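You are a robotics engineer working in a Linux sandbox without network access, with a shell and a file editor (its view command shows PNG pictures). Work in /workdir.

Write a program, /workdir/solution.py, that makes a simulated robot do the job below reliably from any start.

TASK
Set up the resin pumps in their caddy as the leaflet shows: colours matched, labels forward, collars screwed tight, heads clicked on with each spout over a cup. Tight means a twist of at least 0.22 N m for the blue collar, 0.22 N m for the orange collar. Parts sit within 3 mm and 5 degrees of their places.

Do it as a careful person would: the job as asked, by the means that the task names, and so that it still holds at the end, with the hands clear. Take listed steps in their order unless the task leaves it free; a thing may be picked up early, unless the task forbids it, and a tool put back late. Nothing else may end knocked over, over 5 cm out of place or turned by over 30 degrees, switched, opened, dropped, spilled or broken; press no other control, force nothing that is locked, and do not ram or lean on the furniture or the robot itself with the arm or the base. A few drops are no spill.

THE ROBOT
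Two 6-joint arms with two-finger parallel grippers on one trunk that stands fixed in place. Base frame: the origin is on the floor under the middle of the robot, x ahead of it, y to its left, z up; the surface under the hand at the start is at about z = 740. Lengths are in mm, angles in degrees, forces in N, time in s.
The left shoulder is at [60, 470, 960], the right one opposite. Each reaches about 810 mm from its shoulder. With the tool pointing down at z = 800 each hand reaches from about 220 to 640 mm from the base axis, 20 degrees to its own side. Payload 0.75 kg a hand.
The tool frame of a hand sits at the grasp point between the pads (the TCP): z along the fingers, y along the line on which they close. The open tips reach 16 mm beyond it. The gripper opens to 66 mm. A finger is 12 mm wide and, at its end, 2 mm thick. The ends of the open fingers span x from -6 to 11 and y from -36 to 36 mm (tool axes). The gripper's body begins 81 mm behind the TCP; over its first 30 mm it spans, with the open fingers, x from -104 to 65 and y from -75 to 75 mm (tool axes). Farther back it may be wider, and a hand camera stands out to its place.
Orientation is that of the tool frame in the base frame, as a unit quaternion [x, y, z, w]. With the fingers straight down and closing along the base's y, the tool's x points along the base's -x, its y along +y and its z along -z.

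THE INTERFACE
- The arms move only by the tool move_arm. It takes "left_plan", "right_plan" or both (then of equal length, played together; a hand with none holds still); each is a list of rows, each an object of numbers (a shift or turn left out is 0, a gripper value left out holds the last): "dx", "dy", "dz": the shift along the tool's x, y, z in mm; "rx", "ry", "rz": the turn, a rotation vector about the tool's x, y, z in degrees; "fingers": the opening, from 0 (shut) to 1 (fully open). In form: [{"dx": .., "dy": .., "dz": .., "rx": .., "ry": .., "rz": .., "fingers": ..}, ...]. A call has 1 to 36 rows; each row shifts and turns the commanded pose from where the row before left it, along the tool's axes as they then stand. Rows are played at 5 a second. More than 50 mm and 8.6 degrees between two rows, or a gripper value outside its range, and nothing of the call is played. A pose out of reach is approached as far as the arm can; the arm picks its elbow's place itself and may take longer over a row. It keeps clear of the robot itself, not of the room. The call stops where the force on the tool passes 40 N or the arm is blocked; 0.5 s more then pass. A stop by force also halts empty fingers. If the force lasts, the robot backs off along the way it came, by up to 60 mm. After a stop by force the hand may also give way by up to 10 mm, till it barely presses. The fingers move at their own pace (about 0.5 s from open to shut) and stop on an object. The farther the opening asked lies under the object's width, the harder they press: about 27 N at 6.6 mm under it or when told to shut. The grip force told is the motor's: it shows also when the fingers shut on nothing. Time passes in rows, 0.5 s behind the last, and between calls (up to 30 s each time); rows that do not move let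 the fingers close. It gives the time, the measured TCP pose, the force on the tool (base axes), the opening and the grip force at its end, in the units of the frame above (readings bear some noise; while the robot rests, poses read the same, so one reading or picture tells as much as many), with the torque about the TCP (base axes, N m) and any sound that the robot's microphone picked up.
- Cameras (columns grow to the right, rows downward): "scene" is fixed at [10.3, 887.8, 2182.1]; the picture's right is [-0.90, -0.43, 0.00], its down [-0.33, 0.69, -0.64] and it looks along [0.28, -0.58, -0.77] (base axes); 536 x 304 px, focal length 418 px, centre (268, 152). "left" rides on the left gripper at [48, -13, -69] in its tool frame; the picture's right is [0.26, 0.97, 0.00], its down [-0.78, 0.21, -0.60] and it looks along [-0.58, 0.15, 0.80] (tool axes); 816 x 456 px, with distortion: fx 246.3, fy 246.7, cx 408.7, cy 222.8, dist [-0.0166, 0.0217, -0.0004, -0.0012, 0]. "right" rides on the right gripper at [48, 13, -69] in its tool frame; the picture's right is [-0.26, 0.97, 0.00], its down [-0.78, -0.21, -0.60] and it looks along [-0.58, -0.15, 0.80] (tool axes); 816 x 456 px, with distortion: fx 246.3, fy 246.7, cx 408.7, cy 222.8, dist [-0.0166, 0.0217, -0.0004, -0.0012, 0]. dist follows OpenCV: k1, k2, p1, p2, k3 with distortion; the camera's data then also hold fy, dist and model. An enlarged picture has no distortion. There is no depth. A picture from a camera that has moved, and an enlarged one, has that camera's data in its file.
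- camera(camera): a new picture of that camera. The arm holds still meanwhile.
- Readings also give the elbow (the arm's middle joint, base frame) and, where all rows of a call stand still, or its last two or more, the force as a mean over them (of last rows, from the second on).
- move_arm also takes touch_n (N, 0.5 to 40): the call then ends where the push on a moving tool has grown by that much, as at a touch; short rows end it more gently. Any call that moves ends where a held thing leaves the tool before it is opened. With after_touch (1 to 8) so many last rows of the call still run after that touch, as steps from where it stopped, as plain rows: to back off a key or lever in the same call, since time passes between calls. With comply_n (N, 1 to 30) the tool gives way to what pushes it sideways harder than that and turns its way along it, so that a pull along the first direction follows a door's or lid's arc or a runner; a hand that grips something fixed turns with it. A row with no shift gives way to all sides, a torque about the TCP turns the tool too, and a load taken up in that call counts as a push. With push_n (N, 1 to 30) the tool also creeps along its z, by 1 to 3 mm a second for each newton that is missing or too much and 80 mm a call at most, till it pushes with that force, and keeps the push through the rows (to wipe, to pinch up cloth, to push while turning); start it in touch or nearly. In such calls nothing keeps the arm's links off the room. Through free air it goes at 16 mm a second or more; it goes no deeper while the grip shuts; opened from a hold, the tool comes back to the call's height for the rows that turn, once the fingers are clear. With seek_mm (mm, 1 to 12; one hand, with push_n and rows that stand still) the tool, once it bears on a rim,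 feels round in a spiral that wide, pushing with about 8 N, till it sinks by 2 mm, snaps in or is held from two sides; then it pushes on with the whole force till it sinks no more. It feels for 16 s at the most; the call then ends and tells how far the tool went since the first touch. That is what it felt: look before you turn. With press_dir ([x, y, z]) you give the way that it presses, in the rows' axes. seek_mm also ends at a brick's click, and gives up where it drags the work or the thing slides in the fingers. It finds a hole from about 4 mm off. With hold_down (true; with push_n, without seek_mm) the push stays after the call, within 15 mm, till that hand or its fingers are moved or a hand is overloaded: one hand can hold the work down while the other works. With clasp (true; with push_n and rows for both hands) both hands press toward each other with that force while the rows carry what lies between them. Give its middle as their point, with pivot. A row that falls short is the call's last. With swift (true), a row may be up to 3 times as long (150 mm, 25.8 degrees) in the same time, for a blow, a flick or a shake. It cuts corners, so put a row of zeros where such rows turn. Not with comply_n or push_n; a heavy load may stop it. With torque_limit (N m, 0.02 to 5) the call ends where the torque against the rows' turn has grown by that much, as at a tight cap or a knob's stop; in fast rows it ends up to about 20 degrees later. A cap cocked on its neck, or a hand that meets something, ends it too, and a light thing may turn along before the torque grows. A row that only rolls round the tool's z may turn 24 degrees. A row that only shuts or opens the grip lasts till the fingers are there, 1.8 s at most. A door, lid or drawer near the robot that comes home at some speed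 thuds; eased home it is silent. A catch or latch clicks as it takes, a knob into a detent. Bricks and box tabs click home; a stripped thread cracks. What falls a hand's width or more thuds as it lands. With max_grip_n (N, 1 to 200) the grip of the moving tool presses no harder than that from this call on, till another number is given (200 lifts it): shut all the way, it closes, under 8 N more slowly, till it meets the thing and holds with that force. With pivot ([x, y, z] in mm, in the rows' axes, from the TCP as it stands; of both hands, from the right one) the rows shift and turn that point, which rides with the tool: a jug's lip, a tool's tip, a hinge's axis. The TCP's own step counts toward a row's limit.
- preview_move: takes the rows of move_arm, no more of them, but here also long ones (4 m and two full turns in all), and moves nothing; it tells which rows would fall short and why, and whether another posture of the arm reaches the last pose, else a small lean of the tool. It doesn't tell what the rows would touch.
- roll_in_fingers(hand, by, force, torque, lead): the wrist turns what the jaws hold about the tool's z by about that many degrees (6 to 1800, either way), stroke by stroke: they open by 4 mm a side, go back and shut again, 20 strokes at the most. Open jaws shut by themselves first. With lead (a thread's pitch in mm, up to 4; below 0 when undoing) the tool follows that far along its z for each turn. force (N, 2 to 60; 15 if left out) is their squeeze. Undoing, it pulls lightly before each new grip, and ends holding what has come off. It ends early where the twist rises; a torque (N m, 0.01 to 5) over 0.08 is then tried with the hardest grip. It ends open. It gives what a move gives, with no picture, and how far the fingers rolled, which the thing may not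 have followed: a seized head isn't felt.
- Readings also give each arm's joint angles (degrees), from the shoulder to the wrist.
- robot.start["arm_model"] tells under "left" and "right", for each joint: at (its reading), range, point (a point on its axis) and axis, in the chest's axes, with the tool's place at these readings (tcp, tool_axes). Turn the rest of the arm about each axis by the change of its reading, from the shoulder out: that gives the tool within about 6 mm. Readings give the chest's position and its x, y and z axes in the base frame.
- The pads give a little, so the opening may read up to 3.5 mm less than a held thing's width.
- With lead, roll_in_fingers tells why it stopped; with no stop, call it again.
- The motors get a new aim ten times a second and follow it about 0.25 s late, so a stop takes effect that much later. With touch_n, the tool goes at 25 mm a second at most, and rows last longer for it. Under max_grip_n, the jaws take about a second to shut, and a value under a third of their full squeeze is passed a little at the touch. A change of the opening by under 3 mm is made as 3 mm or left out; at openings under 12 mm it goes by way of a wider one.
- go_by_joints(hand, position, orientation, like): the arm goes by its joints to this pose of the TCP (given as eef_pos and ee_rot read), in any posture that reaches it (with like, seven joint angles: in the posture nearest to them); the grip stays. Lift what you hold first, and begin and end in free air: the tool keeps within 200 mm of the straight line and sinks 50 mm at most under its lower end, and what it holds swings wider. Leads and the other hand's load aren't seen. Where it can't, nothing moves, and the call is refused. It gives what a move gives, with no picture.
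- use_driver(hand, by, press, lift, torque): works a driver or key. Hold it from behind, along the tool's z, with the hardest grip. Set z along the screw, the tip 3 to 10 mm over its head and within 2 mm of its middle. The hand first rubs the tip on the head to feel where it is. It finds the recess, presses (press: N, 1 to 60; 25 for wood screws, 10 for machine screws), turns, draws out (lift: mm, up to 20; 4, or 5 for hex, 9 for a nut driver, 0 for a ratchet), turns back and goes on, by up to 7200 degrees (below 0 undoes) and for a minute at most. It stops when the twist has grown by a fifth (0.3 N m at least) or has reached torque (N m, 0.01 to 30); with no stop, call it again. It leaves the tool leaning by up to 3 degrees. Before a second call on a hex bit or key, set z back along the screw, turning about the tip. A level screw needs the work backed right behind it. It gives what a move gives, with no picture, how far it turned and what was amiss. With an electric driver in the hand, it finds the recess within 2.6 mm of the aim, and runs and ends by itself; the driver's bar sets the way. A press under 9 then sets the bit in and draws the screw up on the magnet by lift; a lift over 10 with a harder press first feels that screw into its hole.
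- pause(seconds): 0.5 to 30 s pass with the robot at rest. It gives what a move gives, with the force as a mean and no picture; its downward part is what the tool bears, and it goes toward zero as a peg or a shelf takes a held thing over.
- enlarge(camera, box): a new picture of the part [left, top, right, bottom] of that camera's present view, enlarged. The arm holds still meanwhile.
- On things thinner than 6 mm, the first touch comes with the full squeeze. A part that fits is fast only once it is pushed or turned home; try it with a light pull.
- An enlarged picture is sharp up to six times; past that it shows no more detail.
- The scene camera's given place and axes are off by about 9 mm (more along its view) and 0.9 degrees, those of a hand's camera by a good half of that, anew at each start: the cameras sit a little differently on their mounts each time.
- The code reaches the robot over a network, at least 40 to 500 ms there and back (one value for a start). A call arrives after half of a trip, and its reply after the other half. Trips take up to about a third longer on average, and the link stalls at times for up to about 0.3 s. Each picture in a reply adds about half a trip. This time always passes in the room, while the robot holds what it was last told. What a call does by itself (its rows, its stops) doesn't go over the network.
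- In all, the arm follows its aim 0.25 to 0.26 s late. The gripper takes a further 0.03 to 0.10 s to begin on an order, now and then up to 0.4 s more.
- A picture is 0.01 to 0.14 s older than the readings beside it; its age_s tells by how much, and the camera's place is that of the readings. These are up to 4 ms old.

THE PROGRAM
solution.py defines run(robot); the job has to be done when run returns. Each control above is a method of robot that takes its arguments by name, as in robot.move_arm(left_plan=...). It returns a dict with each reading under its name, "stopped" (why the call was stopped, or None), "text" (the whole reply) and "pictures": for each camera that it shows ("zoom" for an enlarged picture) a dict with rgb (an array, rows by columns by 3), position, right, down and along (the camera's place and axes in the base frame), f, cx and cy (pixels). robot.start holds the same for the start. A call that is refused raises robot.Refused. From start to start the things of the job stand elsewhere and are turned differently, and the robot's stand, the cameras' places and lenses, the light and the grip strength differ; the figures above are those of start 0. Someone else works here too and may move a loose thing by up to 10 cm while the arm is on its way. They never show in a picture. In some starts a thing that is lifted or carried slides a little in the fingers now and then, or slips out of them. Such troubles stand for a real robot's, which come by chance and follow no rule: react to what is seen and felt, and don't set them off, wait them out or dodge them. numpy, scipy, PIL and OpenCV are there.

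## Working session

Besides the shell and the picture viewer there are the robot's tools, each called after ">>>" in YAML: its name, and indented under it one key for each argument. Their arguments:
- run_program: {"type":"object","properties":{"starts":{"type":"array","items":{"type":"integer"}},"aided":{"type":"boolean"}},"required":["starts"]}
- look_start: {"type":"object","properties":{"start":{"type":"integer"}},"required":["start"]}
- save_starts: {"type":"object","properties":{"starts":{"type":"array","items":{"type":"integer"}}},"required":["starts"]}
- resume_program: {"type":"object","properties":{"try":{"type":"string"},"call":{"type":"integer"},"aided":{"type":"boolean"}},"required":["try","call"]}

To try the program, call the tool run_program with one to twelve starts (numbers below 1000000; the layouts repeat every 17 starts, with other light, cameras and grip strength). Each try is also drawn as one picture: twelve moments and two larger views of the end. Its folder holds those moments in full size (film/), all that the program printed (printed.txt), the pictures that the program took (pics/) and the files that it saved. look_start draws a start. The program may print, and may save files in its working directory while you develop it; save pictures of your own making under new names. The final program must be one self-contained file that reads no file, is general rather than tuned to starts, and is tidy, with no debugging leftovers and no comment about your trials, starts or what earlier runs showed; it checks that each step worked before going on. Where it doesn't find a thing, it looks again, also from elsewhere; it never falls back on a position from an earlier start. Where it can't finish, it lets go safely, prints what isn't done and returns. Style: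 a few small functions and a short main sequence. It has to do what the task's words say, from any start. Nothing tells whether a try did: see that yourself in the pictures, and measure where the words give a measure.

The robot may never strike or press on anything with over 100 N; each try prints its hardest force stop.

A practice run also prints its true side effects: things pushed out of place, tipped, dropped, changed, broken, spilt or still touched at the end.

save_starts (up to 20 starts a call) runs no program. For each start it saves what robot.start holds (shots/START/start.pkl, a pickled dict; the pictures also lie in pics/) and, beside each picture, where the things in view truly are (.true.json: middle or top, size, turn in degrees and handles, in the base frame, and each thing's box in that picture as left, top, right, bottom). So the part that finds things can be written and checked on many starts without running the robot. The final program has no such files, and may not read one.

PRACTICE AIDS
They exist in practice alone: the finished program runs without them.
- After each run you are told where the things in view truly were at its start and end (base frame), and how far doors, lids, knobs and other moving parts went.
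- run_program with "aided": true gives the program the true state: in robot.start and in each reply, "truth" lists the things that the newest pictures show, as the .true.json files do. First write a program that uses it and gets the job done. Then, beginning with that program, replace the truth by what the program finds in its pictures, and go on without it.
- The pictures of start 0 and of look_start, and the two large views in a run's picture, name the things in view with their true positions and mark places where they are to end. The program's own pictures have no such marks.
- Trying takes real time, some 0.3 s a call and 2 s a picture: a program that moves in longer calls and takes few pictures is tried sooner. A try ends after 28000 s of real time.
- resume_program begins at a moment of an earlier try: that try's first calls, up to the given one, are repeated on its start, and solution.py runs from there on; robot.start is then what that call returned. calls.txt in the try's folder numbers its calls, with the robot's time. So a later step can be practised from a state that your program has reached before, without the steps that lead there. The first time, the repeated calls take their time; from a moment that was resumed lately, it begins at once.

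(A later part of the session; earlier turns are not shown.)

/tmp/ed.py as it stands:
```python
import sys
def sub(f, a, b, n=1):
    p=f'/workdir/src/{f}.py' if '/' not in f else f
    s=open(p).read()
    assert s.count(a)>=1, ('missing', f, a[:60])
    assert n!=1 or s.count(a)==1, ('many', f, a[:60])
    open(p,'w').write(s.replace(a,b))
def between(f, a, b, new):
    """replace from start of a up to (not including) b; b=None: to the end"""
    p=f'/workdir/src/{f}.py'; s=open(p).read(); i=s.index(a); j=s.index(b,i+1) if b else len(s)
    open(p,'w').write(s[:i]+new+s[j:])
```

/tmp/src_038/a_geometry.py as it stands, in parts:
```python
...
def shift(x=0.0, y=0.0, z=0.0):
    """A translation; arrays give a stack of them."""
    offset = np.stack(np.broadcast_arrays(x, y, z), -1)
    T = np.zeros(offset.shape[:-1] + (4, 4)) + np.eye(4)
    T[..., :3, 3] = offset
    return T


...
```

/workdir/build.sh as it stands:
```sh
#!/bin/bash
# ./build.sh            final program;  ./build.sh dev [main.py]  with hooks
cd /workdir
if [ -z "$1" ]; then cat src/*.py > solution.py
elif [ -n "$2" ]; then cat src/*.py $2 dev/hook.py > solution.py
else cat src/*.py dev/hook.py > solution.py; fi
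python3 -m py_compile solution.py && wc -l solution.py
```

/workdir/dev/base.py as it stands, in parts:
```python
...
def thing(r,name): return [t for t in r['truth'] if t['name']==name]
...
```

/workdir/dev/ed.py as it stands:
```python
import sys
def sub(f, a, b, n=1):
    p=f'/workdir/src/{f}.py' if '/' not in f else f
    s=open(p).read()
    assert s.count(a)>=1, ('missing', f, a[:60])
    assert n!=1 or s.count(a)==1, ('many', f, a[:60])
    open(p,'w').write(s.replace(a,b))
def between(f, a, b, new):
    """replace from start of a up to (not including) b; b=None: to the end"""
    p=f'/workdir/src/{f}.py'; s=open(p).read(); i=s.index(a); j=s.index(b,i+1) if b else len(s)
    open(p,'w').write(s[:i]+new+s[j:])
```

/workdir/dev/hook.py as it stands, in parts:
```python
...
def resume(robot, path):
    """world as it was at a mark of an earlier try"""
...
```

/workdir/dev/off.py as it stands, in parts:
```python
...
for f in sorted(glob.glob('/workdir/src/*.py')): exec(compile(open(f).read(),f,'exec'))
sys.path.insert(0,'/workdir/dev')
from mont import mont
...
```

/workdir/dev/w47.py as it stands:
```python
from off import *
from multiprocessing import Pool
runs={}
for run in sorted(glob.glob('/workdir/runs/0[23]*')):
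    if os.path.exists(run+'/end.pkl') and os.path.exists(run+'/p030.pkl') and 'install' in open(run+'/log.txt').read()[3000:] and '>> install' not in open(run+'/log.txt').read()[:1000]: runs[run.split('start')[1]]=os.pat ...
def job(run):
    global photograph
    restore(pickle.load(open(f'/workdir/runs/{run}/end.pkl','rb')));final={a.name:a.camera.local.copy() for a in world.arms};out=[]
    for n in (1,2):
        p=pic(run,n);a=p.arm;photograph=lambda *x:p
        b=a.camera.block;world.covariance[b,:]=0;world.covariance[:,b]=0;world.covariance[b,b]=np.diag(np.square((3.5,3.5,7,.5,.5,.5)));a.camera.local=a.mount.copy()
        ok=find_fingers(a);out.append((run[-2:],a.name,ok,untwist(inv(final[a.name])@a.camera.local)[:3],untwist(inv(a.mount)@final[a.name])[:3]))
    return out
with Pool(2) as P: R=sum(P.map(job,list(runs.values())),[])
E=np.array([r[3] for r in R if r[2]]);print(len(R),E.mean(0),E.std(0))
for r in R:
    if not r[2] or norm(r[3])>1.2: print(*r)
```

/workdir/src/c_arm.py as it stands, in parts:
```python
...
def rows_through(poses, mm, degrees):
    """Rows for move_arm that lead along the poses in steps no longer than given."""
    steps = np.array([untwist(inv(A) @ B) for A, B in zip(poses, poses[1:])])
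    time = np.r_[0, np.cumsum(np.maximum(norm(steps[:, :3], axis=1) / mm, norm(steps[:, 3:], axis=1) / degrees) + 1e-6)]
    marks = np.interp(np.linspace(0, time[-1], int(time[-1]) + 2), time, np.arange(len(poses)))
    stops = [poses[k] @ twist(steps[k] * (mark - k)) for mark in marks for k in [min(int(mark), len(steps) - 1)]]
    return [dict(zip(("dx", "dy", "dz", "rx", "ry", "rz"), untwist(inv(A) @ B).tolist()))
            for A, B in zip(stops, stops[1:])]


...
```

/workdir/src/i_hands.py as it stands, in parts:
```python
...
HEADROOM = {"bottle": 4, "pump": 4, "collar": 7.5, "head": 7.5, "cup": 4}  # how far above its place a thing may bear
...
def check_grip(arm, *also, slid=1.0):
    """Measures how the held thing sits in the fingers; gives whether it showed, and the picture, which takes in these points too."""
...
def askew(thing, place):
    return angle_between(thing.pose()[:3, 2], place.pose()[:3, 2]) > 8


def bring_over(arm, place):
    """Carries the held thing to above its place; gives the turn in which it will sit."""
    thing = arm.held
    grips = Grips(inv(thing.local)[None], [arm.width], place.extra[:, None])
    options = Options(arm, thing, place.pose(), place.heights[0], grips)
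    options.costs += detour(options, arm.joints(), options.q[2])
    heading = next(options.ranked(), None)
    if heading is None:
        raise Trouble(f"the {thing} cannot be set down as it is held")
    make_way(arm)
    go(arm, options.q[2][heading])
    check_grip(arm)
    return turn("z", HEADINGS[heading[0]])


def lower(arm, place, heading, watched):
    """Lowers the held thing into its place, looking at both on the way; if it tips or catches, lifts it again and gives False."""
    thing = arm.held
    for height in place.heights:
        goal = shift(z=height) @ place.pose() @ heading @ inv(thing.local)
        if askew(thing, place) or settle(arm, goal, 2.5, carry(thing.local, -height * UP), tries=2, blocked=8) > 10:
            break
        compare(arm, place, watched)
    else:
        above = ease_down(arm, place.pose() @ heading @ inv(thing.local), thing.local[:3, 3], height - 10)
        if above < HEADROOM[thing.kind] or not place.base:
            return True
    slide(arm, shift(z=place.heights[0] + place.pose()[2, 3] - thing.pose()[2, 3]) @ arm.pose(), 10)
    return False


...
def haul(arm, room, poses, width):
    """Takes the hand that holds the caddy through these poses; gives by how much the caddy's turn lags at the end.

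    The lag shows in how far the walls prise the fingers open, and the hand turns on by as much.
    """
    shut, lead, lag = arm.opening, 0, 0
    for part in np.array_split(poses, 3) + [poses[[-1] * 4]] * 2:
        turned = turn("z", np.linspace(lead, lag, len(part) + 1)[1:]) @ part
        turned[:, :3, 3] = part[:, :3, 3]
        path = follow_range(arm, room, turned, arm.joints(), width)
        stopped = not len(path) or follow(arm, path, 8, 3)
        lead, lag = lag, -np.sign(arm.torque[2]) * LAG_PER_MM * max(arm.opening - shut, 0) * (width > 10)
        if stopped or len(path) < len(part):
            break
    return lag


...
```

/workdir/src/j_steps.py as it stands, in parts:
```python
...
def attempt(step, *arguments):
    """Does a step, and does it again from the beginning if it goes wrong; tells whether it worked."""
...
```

```bash
cd /workdir; W=140 dev/lg 039_start68 690 905 | grep -v "PIC\|fine\|\] left [0-9]\|\] right [0-9]" | head -120; W=170 dev/lg 039_start68 722 733
```

```text
[691] blue cup q 0.72 seen 0.87 chi 0 [0.7 -8.3 0.7] tilt 1/1 yaw -62/168
[692] blue cup q 0.79 seen 0.75 chi 4 [0.5 -6. -1.7] tilt 1/1 yaw -62/168
[692] caddy q 0.98 seen 0.21 chi 3 [-0.8 -4.4 -0.1] tilt 0/0 yaw 178/179
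[692] caddy q 0.99 seen 0.04 chi 5 [-0.6 -4.8 -0.1] tilt 0/0 yaw 178/179
[692] SITS vague blue cup [0. 0.4 0. ]
[695] blue cup q 0.75 seen 0.88 chi 3 [0.9 -6. -0.7] tilt 1/2 yaw -62/168
[696] blue cup q 0.77 seen 0.75 chi 2 [0.7 -5.2 -1.2] tilt 1/2 yaw -61/168
[696] caddy q 0.99 seen 0.18 chi 2 [-0.5 -4.8 -0.1] tilt 0/0 yaw 178/179
[698] blue cup q 0.76 seen 0.88 chi 3 [0.6 -6.2 -0.9] tilt 1/2 yaw -62/168
[699] blue cup q 0.84 seen 0.67 chi 1 [0.6 -5.7 -1.6] tilt 1/2 yaw -61/168
[699] caddy q 0.99 seen 0.18 chi 3 [-0.5 -4.7 -0.1] tilt 0/0 yaw 178/179
[710] << ease_down -3.1
[711] >> let_go left 53.0
[713] >> locate blue cup 1
[716] << refit 0
[719] << refit 0
[720] blue cup q 0.87 seen 0.65 chi 0 [-4.4 -4.5 -6. ] tilt 63/55 yaw 114/174
[721] blue cup q 0.87 seen 0.71 chi 4 [-4.4 -4.8 -5.4] tilt 61/55 yaw 123/174
[721] SITS blue cup [7.1 7.7 61. -0. ]
[721] >> plan_transfer blue cup 8
[721] << plan 7.0 left w35.0 h195 lean-50 at[-7.4 -2. 37.4] None [385.5 -44.3 755.7] cpu 5.7
[721] >> pick_up blue cup 
[725] blue cup q 0.99 seen 1.00 chi 0 [0.7 -5.9 -1.1] tilt 55/55 yaw 118/174
[725] << refit 1
[728] blue cup q 0.97 seen 1.00 chi 1 [0.2 -5.7 -1.3] tilt 55/55 yaw 118/174
[732] !! pick_up the left hand ran into something
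[732] !! install the left hand ran into something
[732] >> recover
[732] >> install blue cup blue
[732] >> locate blue cup 1
[735] blue cup q 0.97 seen 1.00 chi 2 [0.1 -6. -0.5] tilt 55/55 yaw 118/174
[735] SITS blue cup [6.9 10.7 55. -0. ]
[735] >> plan_transfer blue cup 8
[735] << plan 12.8 left w35.0 h15 lean20 at[-1.7 -0.4 35.7] None [330. 70. 740.] cpu 6.4
[735] >> pick_up blue cup 
[739] blue cup q 0.99 seen 1.00 chi 2 [0. -5.8 -0.7] tilt 55/55 yaw 118/174
[742] blue cup q 0.98 seen 1.00 chi 2 [-0.1 -5.7 -0.7] tilt 55/55 yaw 118/174
[747] blue cup q 0.85 seen 0.94 chi 2 [-1. -5.4 -1.4] tilt 60/61 yaw 121/173
[747] >> set_down left 
[749] blue cup q 0.75 seen 0.95 chi 0 [3.2 -4.4 -1.1] tilt 0/1 yaw -0/46
[752] blue cup q 0.76 seen 0.94 chi 1 [2.7 -3.5 -1.3] tilt 0/1 yaw 2/46
[755] blue cup q 0.82 seen 0.97 chi 2 [2.2 -3.8 -1.8] tilt 0/1 yaw 1/44
[760] << ease_down -2.7
[760] >> let_go left 53.4
[762] >> locate blue cup 1
[764] blue cup q 0.86 seen 1.00 chi 4 [0.9 -3.6 -1.3] tilt 0/0 yaw 1/43
[764] SITS blue cup [126.1 -16.8 0.3 -0. ]
[764] >> plan_transfer blue cup 8
[764] << plan 6.6 left w35.0 h255 lean50 at[1. 3.7 34.2] None [385.4 -44.3 755.7] cpu 6.5
[764] >> pick_up blue cup 
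[766] blue cup q 0.94 seen 1.00 chi 4 [1.4 -4.4 -1. ] tilt 0/0 yaw 0/43
[768] blue cup q 0.93 seen 1.00 chi 2 [1.3 -4.5 -1.2] tilt 0/0 yaw 0/43
[773] blue cup q 0.93 seen 0.90 chi 2 [1.3 -6.6 -1.1] tilt 1/0 yaw -1/43
[773] >> set_down left 
[775] blue cup q 0.88 seen 0.89 chi 1 [0.4 -7.9 -0.6] tilt 1/2 yaw 15/58
[775] >> call_watcher left 
[777] blue cup q 0.87 seen 0.88 chi 1 [0.6 -7.9 -0.3] tilt 1/2 yaw 14/58
[778] blue cup q 0.77 seen 0.82 chi 5 [0.5 -5.8 -0.8] tilt 2/2 yaw 14/58
[778] caddy q 0.97 seen 0.27 chi 1 [-0.7 -4.7 -0.1] tilt 0/0 yaw 178/179
[778] caddy q 0.83 seen 0.05 chi 0 [-0.8 -4.8 -0.1] tilt 0/0 yaw 178/179
[778] SITS vague blue cup [-0. 0.4 0. ]
[781] blue cup q 0.79 seen 0.88 chi 3 [0.3 -5.7 -0.7] tilt 0/1 yaw 14/57
[782] blue cup q 0.80 seen 0.75 chi 1 [0.3 -5.4 -0.8] tilt 0/1 yaw 14/57
[782] caddy q 0.97 seen 0.26 chi 1 [-0.7 -4.8 -0.1] tilt 0/0 yaw 178/179
[782] caddy q 0.81 seen 0.05 chi 2 [-0.8 -4.8 -0.1] tilt 0/0 yaw 178/179
[784] blue cup q 0.78 seen 0.92 chi 3 [0.3 -6.2 -0.4] tilt 1/1 yaw 13/56
[785] blue cup q 0.88 seen 0.65 chi 1 [0.2 -5.6 -0.9] tilt 0/1 yaw 13/56
[785] caddy q 0.98 seen 0.21 chi 1 [-0.8 -4.8 -0.1] tilt 0/0 yaw 178/179
[785] caddy q 0.81 seen 0.04 chi 8 [-0.9 -4.9 -0.1] tilt 0/0 yaw 178/179
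[794] >> wiggle left 
[796] << ease_down -4.2
[797] >> let_go left 53.4
[799] >> locate blue cup 1
[802] blue cup q 0.82 seen 1.00 chi 0 [0.1 -4.8 1.1] tilt 18/18 yaw 13/51
[802] << refit 1
[802] SITS blue cup [3.7 5.2 17.6 -0. ]
[802] >> plan_transfer blue cup 8
[802] << plan 5.4 left w35.0 h240 lean60 at[2.2 3.7 33.5] None [385.2 -44.6 755.7] cpu 6.0
[802] >> pick_up blue cup 
[807] blue cup q 0.95 seen 0.77 chi 3 [-0.2 -5.3 0.6] tilt 18/18 yaw 13/51
[810] blue cup q 0.95 seen 0.75 chi 3 [-0.2 -5.7 0.1] tilt 18/18 yaw 13/51
[816] blue cup q 0.76 seen 0.86 chi 1 [-0.3 -5.9 0.4] tilt 18/18 yaw 13/51
[816] >> set_down left 
[818] blue cup q 0.78 seen 0.87 chi 1 [0.1 -6.4 0.7] tilt 0/0 yaw 26/67
[818] >> call_watcher left 
[820] blue cup q 0.77 seen 0.86 chi 1 [-0.5 -6.2 0.2] tilt 1/0 yaw 25/67
[821] blue cup q 0.79 seen 0.72 chi 2 [-0.5 -4.7 -0.8] tilt 1/0 yaw 25/67
[821] caddy q 0.96 seen 0.22 chi 1 [-0.8 -4.8 -0.1] tilt 0/0 yaw 178/179
[821] caddy q 0.93 seen 0.07 chi 3 [-1. -4.8 -0.1] tilt 0/0 yaw 178/179
[821] SITS vague blue cup [-0. 0.4 0. ]
[824] blue cup q 0.74 seen 0.86 chi 1 [0.2 -5.9 -0.6] tilt 1/1 yaw 29/72
[825] blue cup q 0.81 seen 0.73 chi 1 [0.2 -5.8 -1. ] tilt 0/1 yaw 29/72
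[825] caddy q 0.95 seen 0.16 chi 1 [-0.9 -4.8 -0.1] tilt 0/0 yaw 178/179
[825] caddy q 0.91 seen 0.08 chi 2 [-1. -4.8 -0.1] tilt 0/0 yaw 178/179
[827] blue cup q 0.74 seen 0.89 chi 1 [0.1 -5.9 -1.1] tilt 0/1 yaw 28/71
[828] blue cup q 0.83 seen 0.66 chi 2 [0.1 -5.2 -1.3] tilt 0/1 yaw 28/71
[828] caddy q 0.97 seen 0.16 chi 1 [-0.9 -4.8 -0.1] tilt 0/0 yaw 178/179
[828] caddy q 0.90 seen 0.07 chi 3 [-1. -4.8 -0.1] tilt 0/0 yaw 178/179
[838] << ease_down -3.5
[839] >> let_go left 52.8
[841] >> locate blue cup 1
[844] << refit 0
[847] blue cup q 0.69 seen 0.77 chi 0 [4.2 -13.6 5.3] tilt 25/62 yaw 23/43
[847] << refit 1
[847] SITS blue cup [7.8 8.3 25. -0. ]
[847] >> plan_transfer blue cup 8
[847] << plan 7.9 left w35.0 h285 lean50 at[-1. 3.7 34.2] None [385. -44.6 755.8] cpu 5.9
[847] >> pick_up blue cup 
[850] << refit 0
[851] !! pick_up the blue cup is not where it was
[851] !! install the blue cup is not where it was
[851] >> recover
[851] >> install blue cup blue
[851] >> locate blue cup 1
[854] << refit 0
[855] blue cup q 0.75 seen 0.91 chi 0 [2.9 -1.8 -10.7] tilt 88/62 yaw 162/43
[856] blue cup q 0.75 seen 0.87 chi 1 [2.8 -1.9 -10.1] tilt 88/62 yaw 162/43
[856] SITS blue cup [9.1 11.3 87.7 -0. ]
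[856] >> plan_transfer blue cup 8
[856] << plan 10.1 left w32.0 h0 lean50 at[-7.7 0. 22.4] None [385. -44.6 755.8] cpu 6.7
[722] right 19 [275.5, -472.4, 1003.8] F [4.0, 1.7, 1.0] w 65.9 
[723] left 18 [394.5, -0.0, 827.0] F [-10.0, 8.9, 1.8] w 53.1 
[724] left 5 [394.1, 0.7, 834.0] F [12.8, -13.0, -3.0] w 53.1 
[725] PIC 214 left f 870
[725] blue cup q 0.99 seen 1.00 chi 0 [0.7 -5.9 -1.1] tilt 55/55 yaw 118/174
[725] << refit 1
[726] left 5 [396.5, -8.5, 827.6] F [-12.6, 14.9, 2.4] w 53.1 
[727] left 3 [398.1, -11.7, 828.6] F [-12.0, 13.5, 5.5] w 53.1 
[728] PIC 215 left f 812
[728] blue cup q 0.97 seen 1.00 chi 1 [0.2 -5.7 -1.3] tilt 55/55 yaw 118/174
[729] left 4 [396.2, -9.3, 827.5] F [2.2, -1.6, 0.0] w 53.1 
[730] left 4 [397.7, -12.4, 828.3] F [-9.2, 14.5, 9.0] w 53.1 
[731] left 8 [399.5, -18.5, 827.1] F [8.5, 0.9, 25.1] w 53.1 
[732] left 5 [399.5, -18.0, 828.5] F [-11.7, 11.9, 0.6] w 53.1 stopped in row 5 (left hand): the force on the tool passed its limit at 46 N (the readings are from after t
[732] !! pick_up the left hand ran into something
[732] !! install the left hand ran into something
[732] >> recover
[732] >> install blue cup blue
[732] >> locate blue cup 1
[733] left 25 [256.1, 472.9, 992.9] F [-0.9, 0.1, -4.5] w 53.1 
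```

```bash
cd /workdir/dev; cat > /tmp/e3.py <<'E'
import sys; sys.path.insert(0,'/workdir/dev')
from ed import *
sub('i_hands','''def bring_over(arm, place):''','''def has_tipped(arm, place):
    """A cup is held so lightly that it turns in the fingers, rather than stop the hand, when it catches."""
    return arm.held.kind == "cup" and check_grip(arm, slid=2)[0] and askew(arm.held, place)


def bring_over(arm, place):''')
sub('i_hands','''        if above < HEADROOM[thing.kind] or not place.base:
''','''        if not place.base or above < HEADROOM[thing.kind] and not has_tipped(arm, place):
''')
E
python3 /tmp/e3.py; sed -i 's/^from off import \*/import off\nfrom off import */; s/photograph=lambda \*x:p/off.photograph=lambda *x:p/; /global photograph/d' w47.py; export OMP_NUM_THREADS=1 OPENBLAS_NUM_THREADS=1; time python3 w47.py
```

```text
110 [0.  0.2 0.2] [0.5 0.4 0.7]
t0 left True [-0.2  0.9 -1. ] [-1.1 -3.6  1.9]
t1 left True [-0.6 -0.5  1. ] [ 4.2  4.2 -6.7]
t1 right True [ 0.9 -0.7  0.6] [  2.2   1.1 -10.2]
34 left True [ 0.1  1.  -0.8] [ 1.6 -5.1  7.7]
37 left True [-0.8  0.8 -0.5] [1.8 0.5 1. ]
49 left True [-0.9 -0.7  0.7] [2.6 4.  5.7]
42 left True [0.3 0.  2.6] [ -2.6   0.7 -15. ]
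66 left True [-0.4 -0.7  1.2] [-0.9  2.9 -1.1]
68 left True [0.3 0.1 2.3] [ -1.5  -0.5 -14.6]
73 left True [-1.5  0.2  0.6] [-1.6  1.7 -3.4]
78 left True [ 0.8 -0.1  5.7] [  0.7   1.4 -18.2]
real	1m2.575s
user	2m0.461s
sys	0m0.278s
```

```bash
cd /workdir; W=190 dev/lg 039_start74 66 190 | grep -v "PIC\|fine\|\] left [3-5] \|\] right [3-5] .*w [1-7][0-9]\.. $\|locate" | cut -c1-175| head -120
```

```text
[66] left 6 [467.1, 176.9, 830.5] F [-3.9, 0.6, 2.8] w 65.9 
[67] cup q 1.00 seen 1.00 chi 0 [5.8 -3.3 1.2] tilt 0/0 yaw -13/10
[67] << refit 1
[69] cup q 0.83 seen 1.00 chi 18 [8.1 -3. -4.2] tilt 2/0 yaw -2/-8
[70] left 6 [579.6, 282.1, 914.2] F [-1.7, 0.7, -3.3] w 65.9 
[71] bottle q 0.92 seen 1.00 chi 14 [7.7 -3.5 -1.4] tilt 0/0 yaw -22/-111
[71] >> bring_caddy
[71] >> drag_caddy caddy 1.0
[72] left 15 [256.3, 477.4, 999.9] F [3.3, -1.0, 1.1] w 65.9 
[73] right 14 [542.0, -163.3, 920.6] F [-6.4, -2.6, -0.2] w 65.9 
[74] caddy q 0.93 seen 0.87 chi 1 [3. -3.7 0. ] tilt 0/0 yaw 84/84
[75] right 11 [536.1, -92.9, 823.3] F [-11.0, -9.8, 1.2] w 65.9 
[76] caddy q 0.85 seen 0.73 chi 2 [2.9 -3.8 0. ] tilt 0/0 yaw 84/84
[78] caddy q 0.85 seen 0.69 chi 1 [2.8 -4. 0. ] tilt 0/0 yaw 84/84
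[80] right 2 {'max_grip_n': 200} [551.2, -90.8, 779.2] F [-14.1, -12.3, 3.6] w 52.5 
[81] right 10 [515.6, -110.0, 780.5] F [16.4, 11.6, -7.4] w 52.8 
[82] right 17 [441.6, -131.1, 782.6] F [16.8, 7.2, -8.0] w 57.6 
[83] right 22 [356.2, -109.2, 785.4] F [-1.7, 0.7, -0.9] w 60.8 stopped in row 22 (right hand): the arm was blocked; the commanded pose is now the measured one
[84] right 6 {'comply_n': 1} [356.3, -109.1, 785.4] F [-1.7, -1.3, 1.6] w 60.5 
[84] >> let_go right 66.0
[85] right 2 [357.7, -109.3, 785.5] F [1.5, 1.3, -0.5] w 65.9 
[86] right 6 [356.9, -125.2, 825.9] F [7.5, 6.4, -4.7] w 65.9 
[86] >> drag_caddy caddy 1.1333333333333333
[87] right 9 [354.3, -121.0, 936.7] F [-0.7, 0.6, -4.6] w 65.9 
[88] caddy q 0.90 seen 0.87 chi 2 [1.8 -1.5 0. ] tilt 0/0 yaw 164/165
[89] right 11 [359.5, -102.6, 826.1] F [-4.5, -7.7, 1.8] w 65.9 
[92] !! drag_caddy the caddy is not where it was
[92] !! bring_caddy the caddy is not where it was
[92] >> recover
[92] >> bring_caddy
[92] >> drag_caddy caddy 1.0
[93] right 6 [352.8, -101.7, 936.4] F [2.0, 1.2, -3.7] w 65.9 
[96] right 10 [265.7, -23.0, 909.0] F [-2.9, -11.8, 0.2] w 65.9 
[99] right 19 [444.0, -141.0, 908.6] F [-10.0, -5.5, -0.1] w 65.9 
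[101] >> scan 15
[102] right 7 [443.4, -132.6, 973.6] F [-0.2, 0.3, -5.2] w 65.9 
[103] rack q 0.95 seen 0.21 chi 11 [1.9 -0.4 -0. ] tilt 0/0 yaw -93/-92
[103] board q 0.96 seen 0.23 chi 11 [6.2 -2.3 0. ] tilt 0/0 yaw 87/-92
[103] >> scan 15
[105] rack q 0.97 seen 0.12 chi 7 [2.4 -0.5 -0. ] tilt 0/0 yaw -93/-92
[105] >> scan 20
[107] rack q 0.95 seen 0.10 chi 18 [2.4 -0.5 -0. ] tilt 0/0 yaw -93/-92
[107] >> scan 15
[108] right 6 [537.4, -171.0, 976.8] F [-13.2, -5.9, -2.4] w 65.9 
[109] rack q 0.93 seen 0.21 chi 4 [2.2 -0.5 -0. ] tilt 0/0 yaw -93/-92
[109] board q 0.71 seen 0.36 chi 9 [6.8 -2.1 0.1] tilt 0/0 yaw 87/-92
[109] >> scan 15
[110] right 15 [269.2, -477.1, 999.9] F [6.2, 1.0, 2.8] w 65.9 
[111] left 9 [308.3, 251.5, 980.6] F [-6.2, 3.5, -3.2] w 65.9 
[112] board q 0.94 seen 0.57 chi 9 [7.2 -2.2 0.1] tilt 0/0 yaw 87/-92
[112] >> scan 15
[113] left 8 [259.1, 474.3, 998.0] F [6.9, -1.4, 2.6] w 65.9 
[115] rack q 0.98 seen 0.54 chi 11 [2.3 -0.9 -0. ] tilt 0/0 yaw -93/-92
[115] board q 1.00 seen 0.16 chi 29 [7.3 -2.1 0.5] tilt 0/0 yaw 87/-92
[115] caddy q 0.92 seen 0.62 chi 2 [4. -0.8 0.1] tilt 0/0 yaw 171/171
[115] caddy q 0.91 seen 0.63 chi 1 [4. -0.9 0.2] tilt 0/0 yaw 171/171
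[116] right 8 [303.8, -195.6, 925.1] F [-5.4, -4.5, -0.7] w 65.9 
[117] caddy q 0.85 seen 0.93 chi 3 [3.8 -0.7 0.1] tilt 0/0 yaw 171/171
[118] right 16 [293.7, -134.7, 823.3] F [-4.5, -7.9, 0.8] w 65.9 
[121] caddy q 0.90 seen 0.77 chi 2 [3.5 -0.8 0.1] tilt 0/0 yaw 171/171
[124] caddy q 0.90 seen 0.74 chi 2 [3.5 -0.8 0.1] tilt 0/0 yaw 171/171
[126] right 2 {'max_grip_n': 200} [287.0, -141.8, 777.4] F [-0.9, 0.9, 4.2] w 52.5 
[127] right 11 [297.6, -128.1, 774.2] F [6.0, 8.8, 0.1] w 54.7 stopped in row 8 (right hand): the force on the tool passed its limit at 40 N (the readings are from after the s
[128] right 6 {'comply_n': 1} [297.7, -128.1, 774.2] F [5.1, 8.5, 0.6] w 54.7 
[128] >> let_go right 66.0
[129] right 2 [295.4, -128.8, 774.7] F [0.9, 2.1, 0.2] w 65.6 
[130] right 6 [299.2, -123.1, 814.8] F [-1.2, -1.6, -4.7] w 65.6 
[130] >> drag_caddy caddy 1.1333333333333333
[131] right 6 [314.7, -131.6, 938.9] F [5.7, 6.6, -1.0] w 65.6 
[132] caddy q 0.85 seen 0.96 chi 2 [3.4 -1.9 0. ] tilt 0/0 yaw 173/174
[133] right 25 [300.0, -135.5, 825.4] F [1.0, 1.5, 4.1] w 65.6 
[135] caddy q 0.87 seen 0.59 chi 0 [3.1 -1.8 0. ] tilt 0/0 yaw 173/174
[137] caddy q 0.85 seen 0.55 chi 1 [3. -1.8 0. ] tilt 0/0 yaw 173/174
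[139] right 2 {'max_grip_n': 200} [296.1, -137.2, 778.8] F [1.2, 0.5, 4.4] w 52.5 
[140] right 9 [303.2, -125.6, 774.4] F [5.8, 5.4, 0.8] w 55.0 stopped in row 8 (right hand): the force on the tool passed its limit at 40 N (the readings are from after the st
[141] right 6 {'comply_n': 1} [303.2, -125.7, 774.4] F [2.4, 3.4, -0.2] w 55.0 
[141] >> let_go right 66.0
[142] right 2 [301.3, -125.3, 774.7] F [2.3, 4.6, 2.1] w 65.6 
[143] right 6 [301.5, -127.4, 816.4] F [-1.0, -0.9, -5.3] w 65.9 
[143] >> drag_caddy caddy 1.2666666666666666
[144] right 6 [271.7, -84.7, 939.9] F [0.7, -0.8, -4.5] w 65.9 
[146] caddy q 0.95 seen 0.97 chi 21 [3.3 -1. 0. ] tilt 0/0 yaw 175/175
[147] caddy q 0.93 seen 0.97 chi 0 [3.5 -1.1 0. ] tilt 0/0 yaw 175/175
[148] right 22 [301.8, -131.1, 824.9] F [0.6, 1.7, 3.1] w 65.9 
[150] caddy q 0.83 seen 0.76 chi 3 [2.9 -0.6 0. ] tilt 0/0 yaw 175/175
[152] caddy q 0.83 seen 0.68 chi 1 [2.8 -0.7 0. ] tilt 0/0 yaw 175/175
[155] right 2 {'max_grip_n': 200} [301.7, -127.2, 778.1] F [-4.6, -7.2, 3.0] w 52.5 
[156] right 7 [306.2, -119.7, 775.0] F [-2.2, -2.6, 6.0] w 54.7 stopped in row 6 (right hand): the force on the tool passed its limit at 40 N (the readings are from after the 
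[157] right 6 {'comply_n': 1} [306.0, -119.7, 775.1] F [2.6, 4.0, 1.6] w 54.4 
[157] >> let_go right 66.0
[158] right 2 [303.8, -119.4, 775.5] F [-1.5, -0.1, 1.8] w 65.0 
[159] right 6 [308.0, -126.9, 818.0] F [1.3, 2.0, -5.2] w 65.6 
[159] >> drag_caddy caddy 1.4
[160] right 6 [300.5, -128.1, 939.2] F [1.6, 0.7, -4.9] w 65.6 
[161] caddy q 0.90 seen 0.98 chi 1 [3.3 -1.6 0. ] tilt 0/0 yaw 175/176
[162] right 26 [304.9, -138.7, 826.8] F [1.1, 1.9, 2.9] w 65.6 
[164] caddy q 0.84 seen 0.62 chi 1 [2.7 -1.5 0. ] tilt 0/0 yaw 175/176
[166] caddy q 0.89 seen 0.60 chi 2 [2.5 -1.6 -0. ] tilt 0/0 yaw 175/176
[169] right 2 {'max_grip_n': 200} [304.3, -133.5, 778.6] F [1.5, 4.8, -1.9] w 52.5 
[170] right 7 [308.3, -125.8, 774.0] F [-0.5, 0.9, 1.7] w 54.1 stopped in row 7 (right hand): the force on the tool passed its limit at 40 N (the readings are from after the s
[171] right 6 {'comply_n': 1} [308.2, -125.8, 774.0] F [1.6, 1.2, -1.0] w 54.1 
[171] >> let_go right 66.0
[172] right 2 [308.5, -124.4, 774.3] F [3.0, 2.4, 0.6] w 65.9 
[173] right 6 [308.5, -134.4, 816.2] F [0.9, -0.4, -4.8] w 65.9 
[173] >> drag_caddy caddy 1.5333333333333332
[174] right 6 [326.7, -157.7, 930.1] F [5.9, 5.2, -2.0] w 65.9 
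[175] caddy q 0.88 seen 0.95 chi 9 [2.4 -2. -0. ] tilt 0/0 yaw 176/176
[176] right 28 [309.9, -124.3, 822.8] F [-3.2, -6.4, 1.7] w 65.9 
[177] caddy q 0.91 seen 0.77 chi 3 [2.7 -1.1 0. ] tilt 0/0 yaw 176/176
[179] caddy q 0.90 seen 0.68 chi 2 [2.7 -1. 0. ] tilt 0/0 yaw 176/176
[180] right 6 [308.5, -120.8, 778.2] F [2.6, 0.8, 2.8] w 65.9 
[181] right 2 {'max_grip_n': 200} [307.5, -120.9, 778.0] F [1.5, 0.2, 3.9] w 52.5 
[182] right 7 [309.3, -116.5, 773.8] F [-21.7, -22.4, 13.8] w 53.8 
[183] right 7 [326.8, -98.5, 774.0] F [-16.3, -17.1, 4.8] w 53.4 
[184] right 9 [335.4, -91.3, 775.9] F [-14.0, -16.0, -4.9] w 52.5 
[187] right 6 {'comply_n': 1} [335.5, -89.3, 777.3] F [-2.9, -5.3, -8.4] w 52.8 
[187] >> let_go right 66.0
[188] right 2 [337.9, -85.6, 780.1] F [-0.5, -3.1, -5.8] w 65.9 
[189] right 6 [343.2, -79.4, 837.6] F [-0.3, -0.7, -5.4] w 65.6 
[189] >> drag_caddy caddy 1.6666666666666665
```

```bash
cd /workdir; grep -B1 "passed its limit" runs/03[38]*/log.txt | cut -c1-150 | sed 's/move_arm //'; ls runs/039_start74/s*.pkl | head -4; grep -n "" runs/039_start74/calls.txt | sed -n '88,96p' | cut -c1-120; cat dev/m_bot.py
```

```text
runs/033_start41/log.txt-[100 t198]     right 8 {} [351.2, -109.8, 786.5] F [14.8, -14.4, 21.3] w 60.2  
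runs/033_start41/log.txt:[101 t199]     right 6 {} [351.4, -110.3, 786.5] F [-4.7, -7.5, -1.9] w 60.2  stopped in row 4 (right hand): the for
--
runs/033_start45/log.txt-[95 t214]     right 7 {} [344.1, -117.2, 786.7] F [12.0, -24.9, 24.5] w 58.9  
runs/033_start45/log.txt:[96 t216]     right 5 {} [344.2, -116.7, 786.3] F [6.6, 8.1, 1.4] w 58.6  stopped in row 3 (right hand): the force o
runs/039_start74/s071.pkl
runs/039_start74/s092.pkl
runs/039_start74/s210.pkl
runs/039_start74/s260.pkl
88:88 176.8 s enlarge
89:89 180.5 s move_arm
90:90 181.8 s move_arm
91:91 181.9 s enlarge
92:92 182.2 s enlarge
93:93 184.4 s move_arm
94:94 184.6 s enlarge
95:95 184.8 s enlarge
96:96 187.8 s move_arm

def run(robot):
    resume(robot, STATE)
    attempt(fit_bottles)
```

```bash
cd /workdir/dev; cat > /tmp/e4.py <<'E'
import sys; sys.path.insert(0,'/workdir/dev')
from ed import *
sub('i_hands','''    The lag shows in how far the walls prise the fingers open, and the hand turns on by as much.
    """
    shut, lead, lag = arm.opening, 0, 0
''','''    The lag shows in how far the walls prise the fingers open, and the hand turns on by as much.
    A hand that pushes away from its shoulder dips, so it is aimed higher.
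    """
    shut, lead, lag = arm.opening, 0, 0
    reach = norm(poses[:, :2, 3] - arm.shoulder[:2], axis=1)
    poses = shift(z=np.clip(reach - np.minimum.accumulate(reach), 0, 5)) @ poses
''')
E
python3 /tmp/e4.py; cat > m_cad.py <<'E'

def run(robot):
    resume(robot, STATE)
    attempt(bring_caddy)
E
cd ..; dev/mkres 039_start74 92 dev/m_cad.py
```

```text
2572 solution.py
```

>>> resume_program:
  try: "039_start74"
  call: 92
  aided: true

```text
start 74: the program ran to its end; ended at 278 s after 62 calls; force stops 0; side effects: none; picture: runs/042_start74/film.png
truly, at the start (base frame, mm): pump caddy middle [576.0, -98.0, 760.0], turned 84.0 degrees; square resin bottle middle [550.0, 118.0, 812.0], turned -60.0 degrees; blue pump middle [595.0, -391.0, 830.0], turned -93.0 degrees; dosing cup middle [451.0, 126.0, 769.0], turned 10.0 degrees; square hardener bottle middle [617.0, 224.0, 812.0], turned -111.0 degrees; orange pump middle [599.0, -311.0, 830.0], turned -93.0 degrees; dosing cup middle [448.0, 220.0, 769.0], turned -8.0 degrees; blue collar middle [535.0, -282.0, 757.0], turned -93.0 degrees; blue pump head middle [501.0, -366.0, 758.0], turned 99.0 degrees; orange collar middle [400.0, -409.0, 754.0], turned -21.0 degrees; orange pump head middle [506.0, -443.0, 755.0], turned -63.0 degrees; bottle board middle [517.0, 140.0, 744.0], turned -92.0 degrees
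truly, at the end (base frame, mm): pump caddy middle [336.0, -87.0, 760.0], turned -179.0 degrees; square resin bottle middle [550.0, 118.0, 812.0], turned -60.0 degrees; blue pump middle [596.0, -393.0, 830.0], turned -91.0 degrees; dosing cup middle [451.0, 126.0, 769.0], turned 10.0 degrees; square hardener bottle middle [617.0, 224.0, 812.0], turned -111.0 degrees; orange pump middle [598.0, -314.0, 830.0], turned -91.0 degrees; dosing cup middle [448.0, 220.0, 769.0], turned -8.0 degrees; blue collar middle [534.0, -287.0, 757.0], turned -92.0 degrees; blue pump head middle [502.0, -370.0, 758.0], turned 100.0 degrees; orange collar middle [401.0, -412.0, 754.0], turned -26.0 degrees; orange pump head middle [507.0, -448.0, 755.0], turned -64.0 degrees; bottle board middle [517.0, 140.0, 744.0], turned -92.0 degrees; pump board middle [522.0, -351.0, 806.0], turned -92.0 degrees
```

```bash
cd /workdir; ./build.sh dev; W=150 dev/lg 039_start71 376 450 | grep -v "PIC\|fine\|locate" | head -100; W=150 dev/lg 039_start71 915 935 | grep -v "PIC\|fine\|locate"
```

```text
2565 solution.py
[376] left 7 [335.7, -42.6, 954.3] F [8.8, -8.4, -4.5] w 66.0 
[377] orange pump q 0.85 seen 0.12 chi 0 [4.7 7.5 -8.2] tilt 1/2 yaw -66/-70
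[378] << refit 0
[378] orange bottle q 0.71 seen 0.29 chi 1 [3.4 2.2 -0.1] tilt 0/0 yaw -172/-171
[378] >> call_watcher right 
[379] left 24 [166.2, 31.4, 955.2] F [1.4, -5.8, -4.0] w 66.0 
[380] orange pump q 0.83 seen 0.12 chi 1 [5.4 7.3 -8.2] tilt 1/2 yaw -66/-70
[381] << refit 0
[381] orange bottle q 0.70 seen 0.21 chi 2 [3.3 2.2 0. ] tilt 0/0 yaw -172/-171
[381] SITS vague orange pump [0.1 1.8 0. ]
[382] right 3 [278.7, -126.3, 1055.4] F [-2.9, -8.1, -1.9] w 3.7 
[383] right 3 [276.7, -124.5, 1056.1] F [-0.2, -7.2, -2.3] w 3.7 
[384] orange pump q 0.84 seen 0.11 chi 0 [5. 7.8 -8.6] tilt 0/4 yaw -67/-71
[385] << refit 0
[385] orange bottle q 0.70 seen 0.20 chi 1 [3.2 2.2 0. ] tilt 0/0 yaw -172/-171
[386] right 4 [276.6, -124.5, 1045.2] F [0.4, 2.1, 3.1] w 3.7 
[387] orange pump q 0.82 seen 0.12 chi 1 [6. 7.8 -8.8] tilt 1/4 yaw -67/-71
[388] << refit 0
[388] orange bottle q 0.70 seen 0.20 chi 2 [3.1 2.3 0.1] tilt 0/0 yaw -172/-171
[389] right 5 [277.6, -125.5, 1028.1] F [-0.6, 1.2, 7.7] w 3.7 
[390] right 3 [278.7, -124.9, 1027.8] F [-0.2, -1.9, 11.1] w 3.9 
[391] << refit 0
[392] << refit 0
[392] !! set_down the orange pump does not show in the fingers
[392] !! install the orange pump does not show in the fingers
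[392] >> recover
[393] right 12 [275.7, -122.9, 1153.3] F [-1.7, -8.4, -5.7] w 3.7 
[393] >> set_down right 
[394] left 20 [259.6, 467.2, 994.7] F [0.9, -1.7, -4.1] w 66.0 
[395] right 17 [598.3, -308.0, 1039.3] F [-10.9, -6.3, -3.0] w 3.7 
[396] << refit 0
[396] >> call_watcher right 
[397] left 20 [403.3, -108.2, 987.1] F [-4.7, 12.5, 0.4] w 66.0 
[398] orange pump q 0.92 seen 0.14 chi 2 [6.6 5.4 -8.7] tilt 4/5 yaw -87/-91
[399] << refit 0
[399] rack q 0.88 seen 0.14 chi 1 [2.8 1.1 0.2] tilt 0/0 yaw -86/-86
[399] >> call_watcher right 
[400] left 25 [569.0, -96.0, 952.1] F [-8.1, 9.2, 4.6] w 66.0 
[401] orange pump q 0.96 seen 0.14 chi 1 [6.3 5. -7.6] tilt 4/5 yaw -88/-90
[402] << refit 0
[402] rack q 0.83 seen 0.23 chi 3 [3. 1.2 0.1] tilt 0/0 yaw -87/-86
[402] >> call_watcher right 
[403] left 36 [362.3, -173.2, 981.3] F [-4.1, 16.3, 0.1] w 66.0 
[404] left 1 [362.1, -173.5, 981.3] F [-4.0, 16.9, -0.1] w 66.0 
[405] orange pump q 0.97 seen 0.14 chi 0 [6.3 4.8 -7.7] tilt 4/5 yaw -88/-90
[406] << refit 0
[406] rack q 0.78 seen 0.10 chi 5 [3.3 1. 0.1] tilt 0/0 yaw -87/-86
[406] SITS vague orange pump [1.6 1.9 0. ]
[407] right 4 [593.4, -302.3, 1045.8] F [11.3, 7.0, 1.2] w 3.7 
[408] right 4 [595.0, -303.8, 1043.9] F [-9.9, -5.3, -1.4] w 3.7 
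[409] orange pump q 0.98 seen 0.14 chi 0 [5.8 4.6 -6.8] tilt 0/3 yaw -87/-89
[410] orange pump q 0.77 seen 0.73 chi 2 [10.5 -2. 0.7] tilt 2/3 yaw -92/-89
[410] << refit 1
[410] rack q 0.81 seen 0.10 chi 5 [3.4 1. 0.1] tilt 0/0 yaw -87/-86
[411] right 5 [591.9, -303.1, 1025.3] F [10.4, 7.1, 0.4] w 3.7 
[412] right 3 [590.0, -303.6, 1025.3] F [4.8, 1.4, -2.6] w 3.7 
[413] << refit 0
[414] orange pump q 0.66 seen 0.83 chi 2 [11.5 -2.2 0.6] tilt 1/1 yaw -90/-84
[414] rack q 0.93 seen 0.08 chi 1 [3. 0.9 0.1] tilt 0/0 yaw -87/-86
[414] rack q 0.80 seen 0.11 chi 5 [3.1 0.9 0.1] tilt 0/0 yaw -87/-86
[415] right 5 [589.1, -300.1, 1003.8] F [8.5, 5.2, -0.5] w 3.7 
[416] << refit 0
[417] orange pump q 0.67 seen 0.78 chi 3 [10.1 -1.7 -0.1] tilt 1/1 yaw -88/-81
[417] rack q 1.00 seen 0.08 chi 2 [3. 0.9 0.1] tilt 0/0 yaw -87/-86
[417] rack q 0.81 seen 0.14 chi 4 [3. 0.9 0.1] tilt 0/0 yaw -87/-86
[418] right 12 [594.9, -302.1, 930.7] F [2.2, 0.9, 6.1] w 3.7 
[419] right 4 [587.9, -301.3, 917.8] F [2.2, -0.7, 3.1] w 3.7 
[420] << refit 0
[421] orange pump q 0.76 seen 0.63 chi 2 [8.3 -2.2 -0.3] tilt 1/0 yaw -89/-80
[423] !! set_down the rack is not where it was
[423] >> set_down right 
[424] left 23 [266.3, 471.1, 999.5] F [6.1, -0.7, 2.0] w 66.0 
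[425] right 27 [591.9, -293.6, 1028.9] F [-0.6, -1.2, 1.8] w 3.7 
[426] << refit 0
[427] right 4 [593.6, -302.8, 1030.8] F [10.9, 8.7, 1.1] w 3.7 
[428] right 3 [592.4, -299.9, 1031.4] F [9.2, 6.1, -0.8] w 3.7 
[429] << refit 0
[430] right 16 [592.8, -299.8, 909.9] F [0.6, 1.1, 2.4] w 3.7 
[431] right 3 [592.0, -300.9, 906.4] F [-6.2, -5.2, 1.6] w 3.7 
[432] << refit 0
[433] right 3 [592.6, -300.3, 903.4] F [-6.7, -5.0, 2.0] w 3.7 
[434] right 3 [592.8, -300.3, 901.0] F [-6.5, -4.5, 2.1] w 3.7 
[435] right 3 [592.8, -299.6, 898.4] F [-6.4, -3.2, 2.6] w 3.7 
[436] right 3 [592.9, -299.2, 895.1] F [-4.6, -3.4, 2.5] w 3.7 
[436] << ease_down -2.1
[436] >> let_go right 23.9
[437] right 2 [592.8, -299.2, 895.1] F [-3.2, -2.4, 0.6] w 23.8 
[438] right 6 [566.5, -274.5, 923.5] F [8.6, 6.2, -2.6] w 23.8 
[438] >> install orange pump orange
[439] right 6 [537.5, -271.0, 946.8] F [8.4, 6.5, -0.7] w 66.0 
[440] << refit 0
[441] orange pump q 0.90 seen 0.95 chi 0 [2.7 3.4 -3.3] tilt 89/83 yaw 171/26
[442] orange pump q 0.89 seen 0.97 chi 2 [2.7 3.1 -3.3] tilt 88/83 yaw 48/26
[442] SITS orange pump [287.2 -129.1 88. -0. ]
[442] >> plan_transfer orange pump 8
[442] << plan 4.6 right w8.0 h0 lean90 at[-10. 0. 27.] None [274.6 -119.6 884. ] cpu 0.5
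[442] >> pick_up orange pump 
[443] right 7 [516.5, -216.1, 809.5] F [-7.7, -3.6, 3.6] w 28.1 
[444] orange pump q 0.73 seen 0.30 chi 2 [2.9 2.8 -3.1] tilt 87/83 yaw 51/26
[445] right 5 [519.0, -211.8, 792.2] F [-0.5, 0.5, 3.2] w 28.1 
[915] right 5 [348.3, -111.6, 957.3] F [7.5, 6.7, -0.9] w 66.0 
[916] blue cup q 0.88 seen 0.83 chi 0 [4. 0.8 -0.4] tilt 1/0 yaw -50/-89
[917] right 12 [357.5, -18.0, 857.4] F [-6.0, -13.8, 2.0] w 66.0 
[918] blue cup q 0.98 seen 0.73 chi 1 [3.7 0. -0.9] tilt 0/0 yaw -50/-89
[918] SITS blue cup [2.1 -0.9 0.6 0. ]
[918] >> install orange cup orange
[919] right 20 [262.4, -479.4, 994.4] F [3.1, 1.8, 1.9] w 66.0 
[920] left 11 [386.5, 234.4, 842.1] F [-6.7, 4.4, 2.5] w 66.0 
[921] orange cup q 0.99 seen 1.00 chi 3 [4.6 0.3 -1.3] tilt 83/83 yaw -139/50
[921] SITS orange cup [283.9 -4.1 82.7 0. ]
[921] >> plan_transfer orange cup 8
[921] << plan 6.4 left w35.0 h165 lean-50 at[-7.4 2. 37.4] None [264.4 -58.8 756.1] cpu 6.1
[921] >> pick_up orange cup 
[922] left 11 [339.7, 213.8, 800.0] F [-1.9, 4.9, 4.1] w 54.1 
[923] orange cup q 0.96 seen 1.00 chi 3 [4.8 0.2 -1.3] tilt 83/83 yaw -139/50
[924] left 5 [351.9, 215.0, 784.1] F [-3.5, 4.3, 4.1] w 54.1 
[925] orange cup q 0.92 seen 1.00 chi 1 [4.8 0.2 -1.3] tilt 83/83 yaw -139/50
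[926] left 5 [366.2, 216.5, 763.4] F [-3.5, 3.8, 4.0] w 54.1 
[927] left 3 [366.3, 215.6, 762.8] F [-3.5, 2.1, 3.0] w 54.1 
[928] left 2 {'max_grip_n': 6} [366.9, 215.3, 762.7] F [-1.7, 1.6, 3.1] w 34.0 
[929] left 7 [363.9, 216.7, 790.7] F [3.0, -5.0, -5.8] w 33.8 
[930] orange cup q 0.86 seen 0.89 chi 1 [6.1 0.5 -2.8] tilt 79/83 yaw -148/56
[930] >> set_down left 
[930] !! set_down the orange cup cannot be set down as it is held
[930] !! install the orange cup cannot be set down as it is held
[930] >> recover
[931] left 5 [362.1, 217.4, 819.7] F [-0.6, 0.6, -5.7] w 33.8 
[931] >> set_down left 
[932] left 21 [258.8, 54.1, 821.6] F [-5.4, 4.5, 4.3] w 33.8 
[933] orange cup q 0.87 seen 0.91 chi 0 [2.8 1. -1.1] tilt 1/4 yaw -120/64
[934] orange cup q 0.86 seen 0.91 chi 0 [3. 0.9 -1.1] tilt 1/4 yaw -120/64
[935] left 5 [260.8, 55.3, 800.4] F [-5.5, 4.1, 2.8] w 33.8 
```

```bash
cd /workdir; ls; wc -l src/*.py; cat build.sh; ls runs | tail -20
```

```text
__pycache__
build.sh
dev
pics
runs
shots
solution.py
src
start0
v
   242 src/a_geometry.py
   117 src/b_world.py
   271 src/c_arm.py
   267 src/d_vision.py
   242 src/e_find.py
   186 src/f_plan.py
   186 src/g_look.py
   247 src/h_grip.py
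   422 src/i_hands.py
   208 src/j_steps.py
    57 src/z_main.py
  2445 total
#!/bin/bash
# ./build.sh            final program;  ./build.sh dev [main.py]  with hooks
cd /workdir
if [ -z "$1" ]; then cat src/*.py > solution.py
elif [ -n "$2" ]; then cat src/*.py $2 dev/hook.py > solution.py
else cat src/*.py dev/hook.py > solution.py; fi
python3 -m py_compile solution.py && wc -l solution.py
038_start59
038_start60
038_start61
038_start63
038_start65
038_start66
038_start67
039_start68
039_start69
039_start70
039_start71
039_start72
039_start73
039_start74
039_start75
039_start76
039_start77
039_start78
039_start79
042_start74
```

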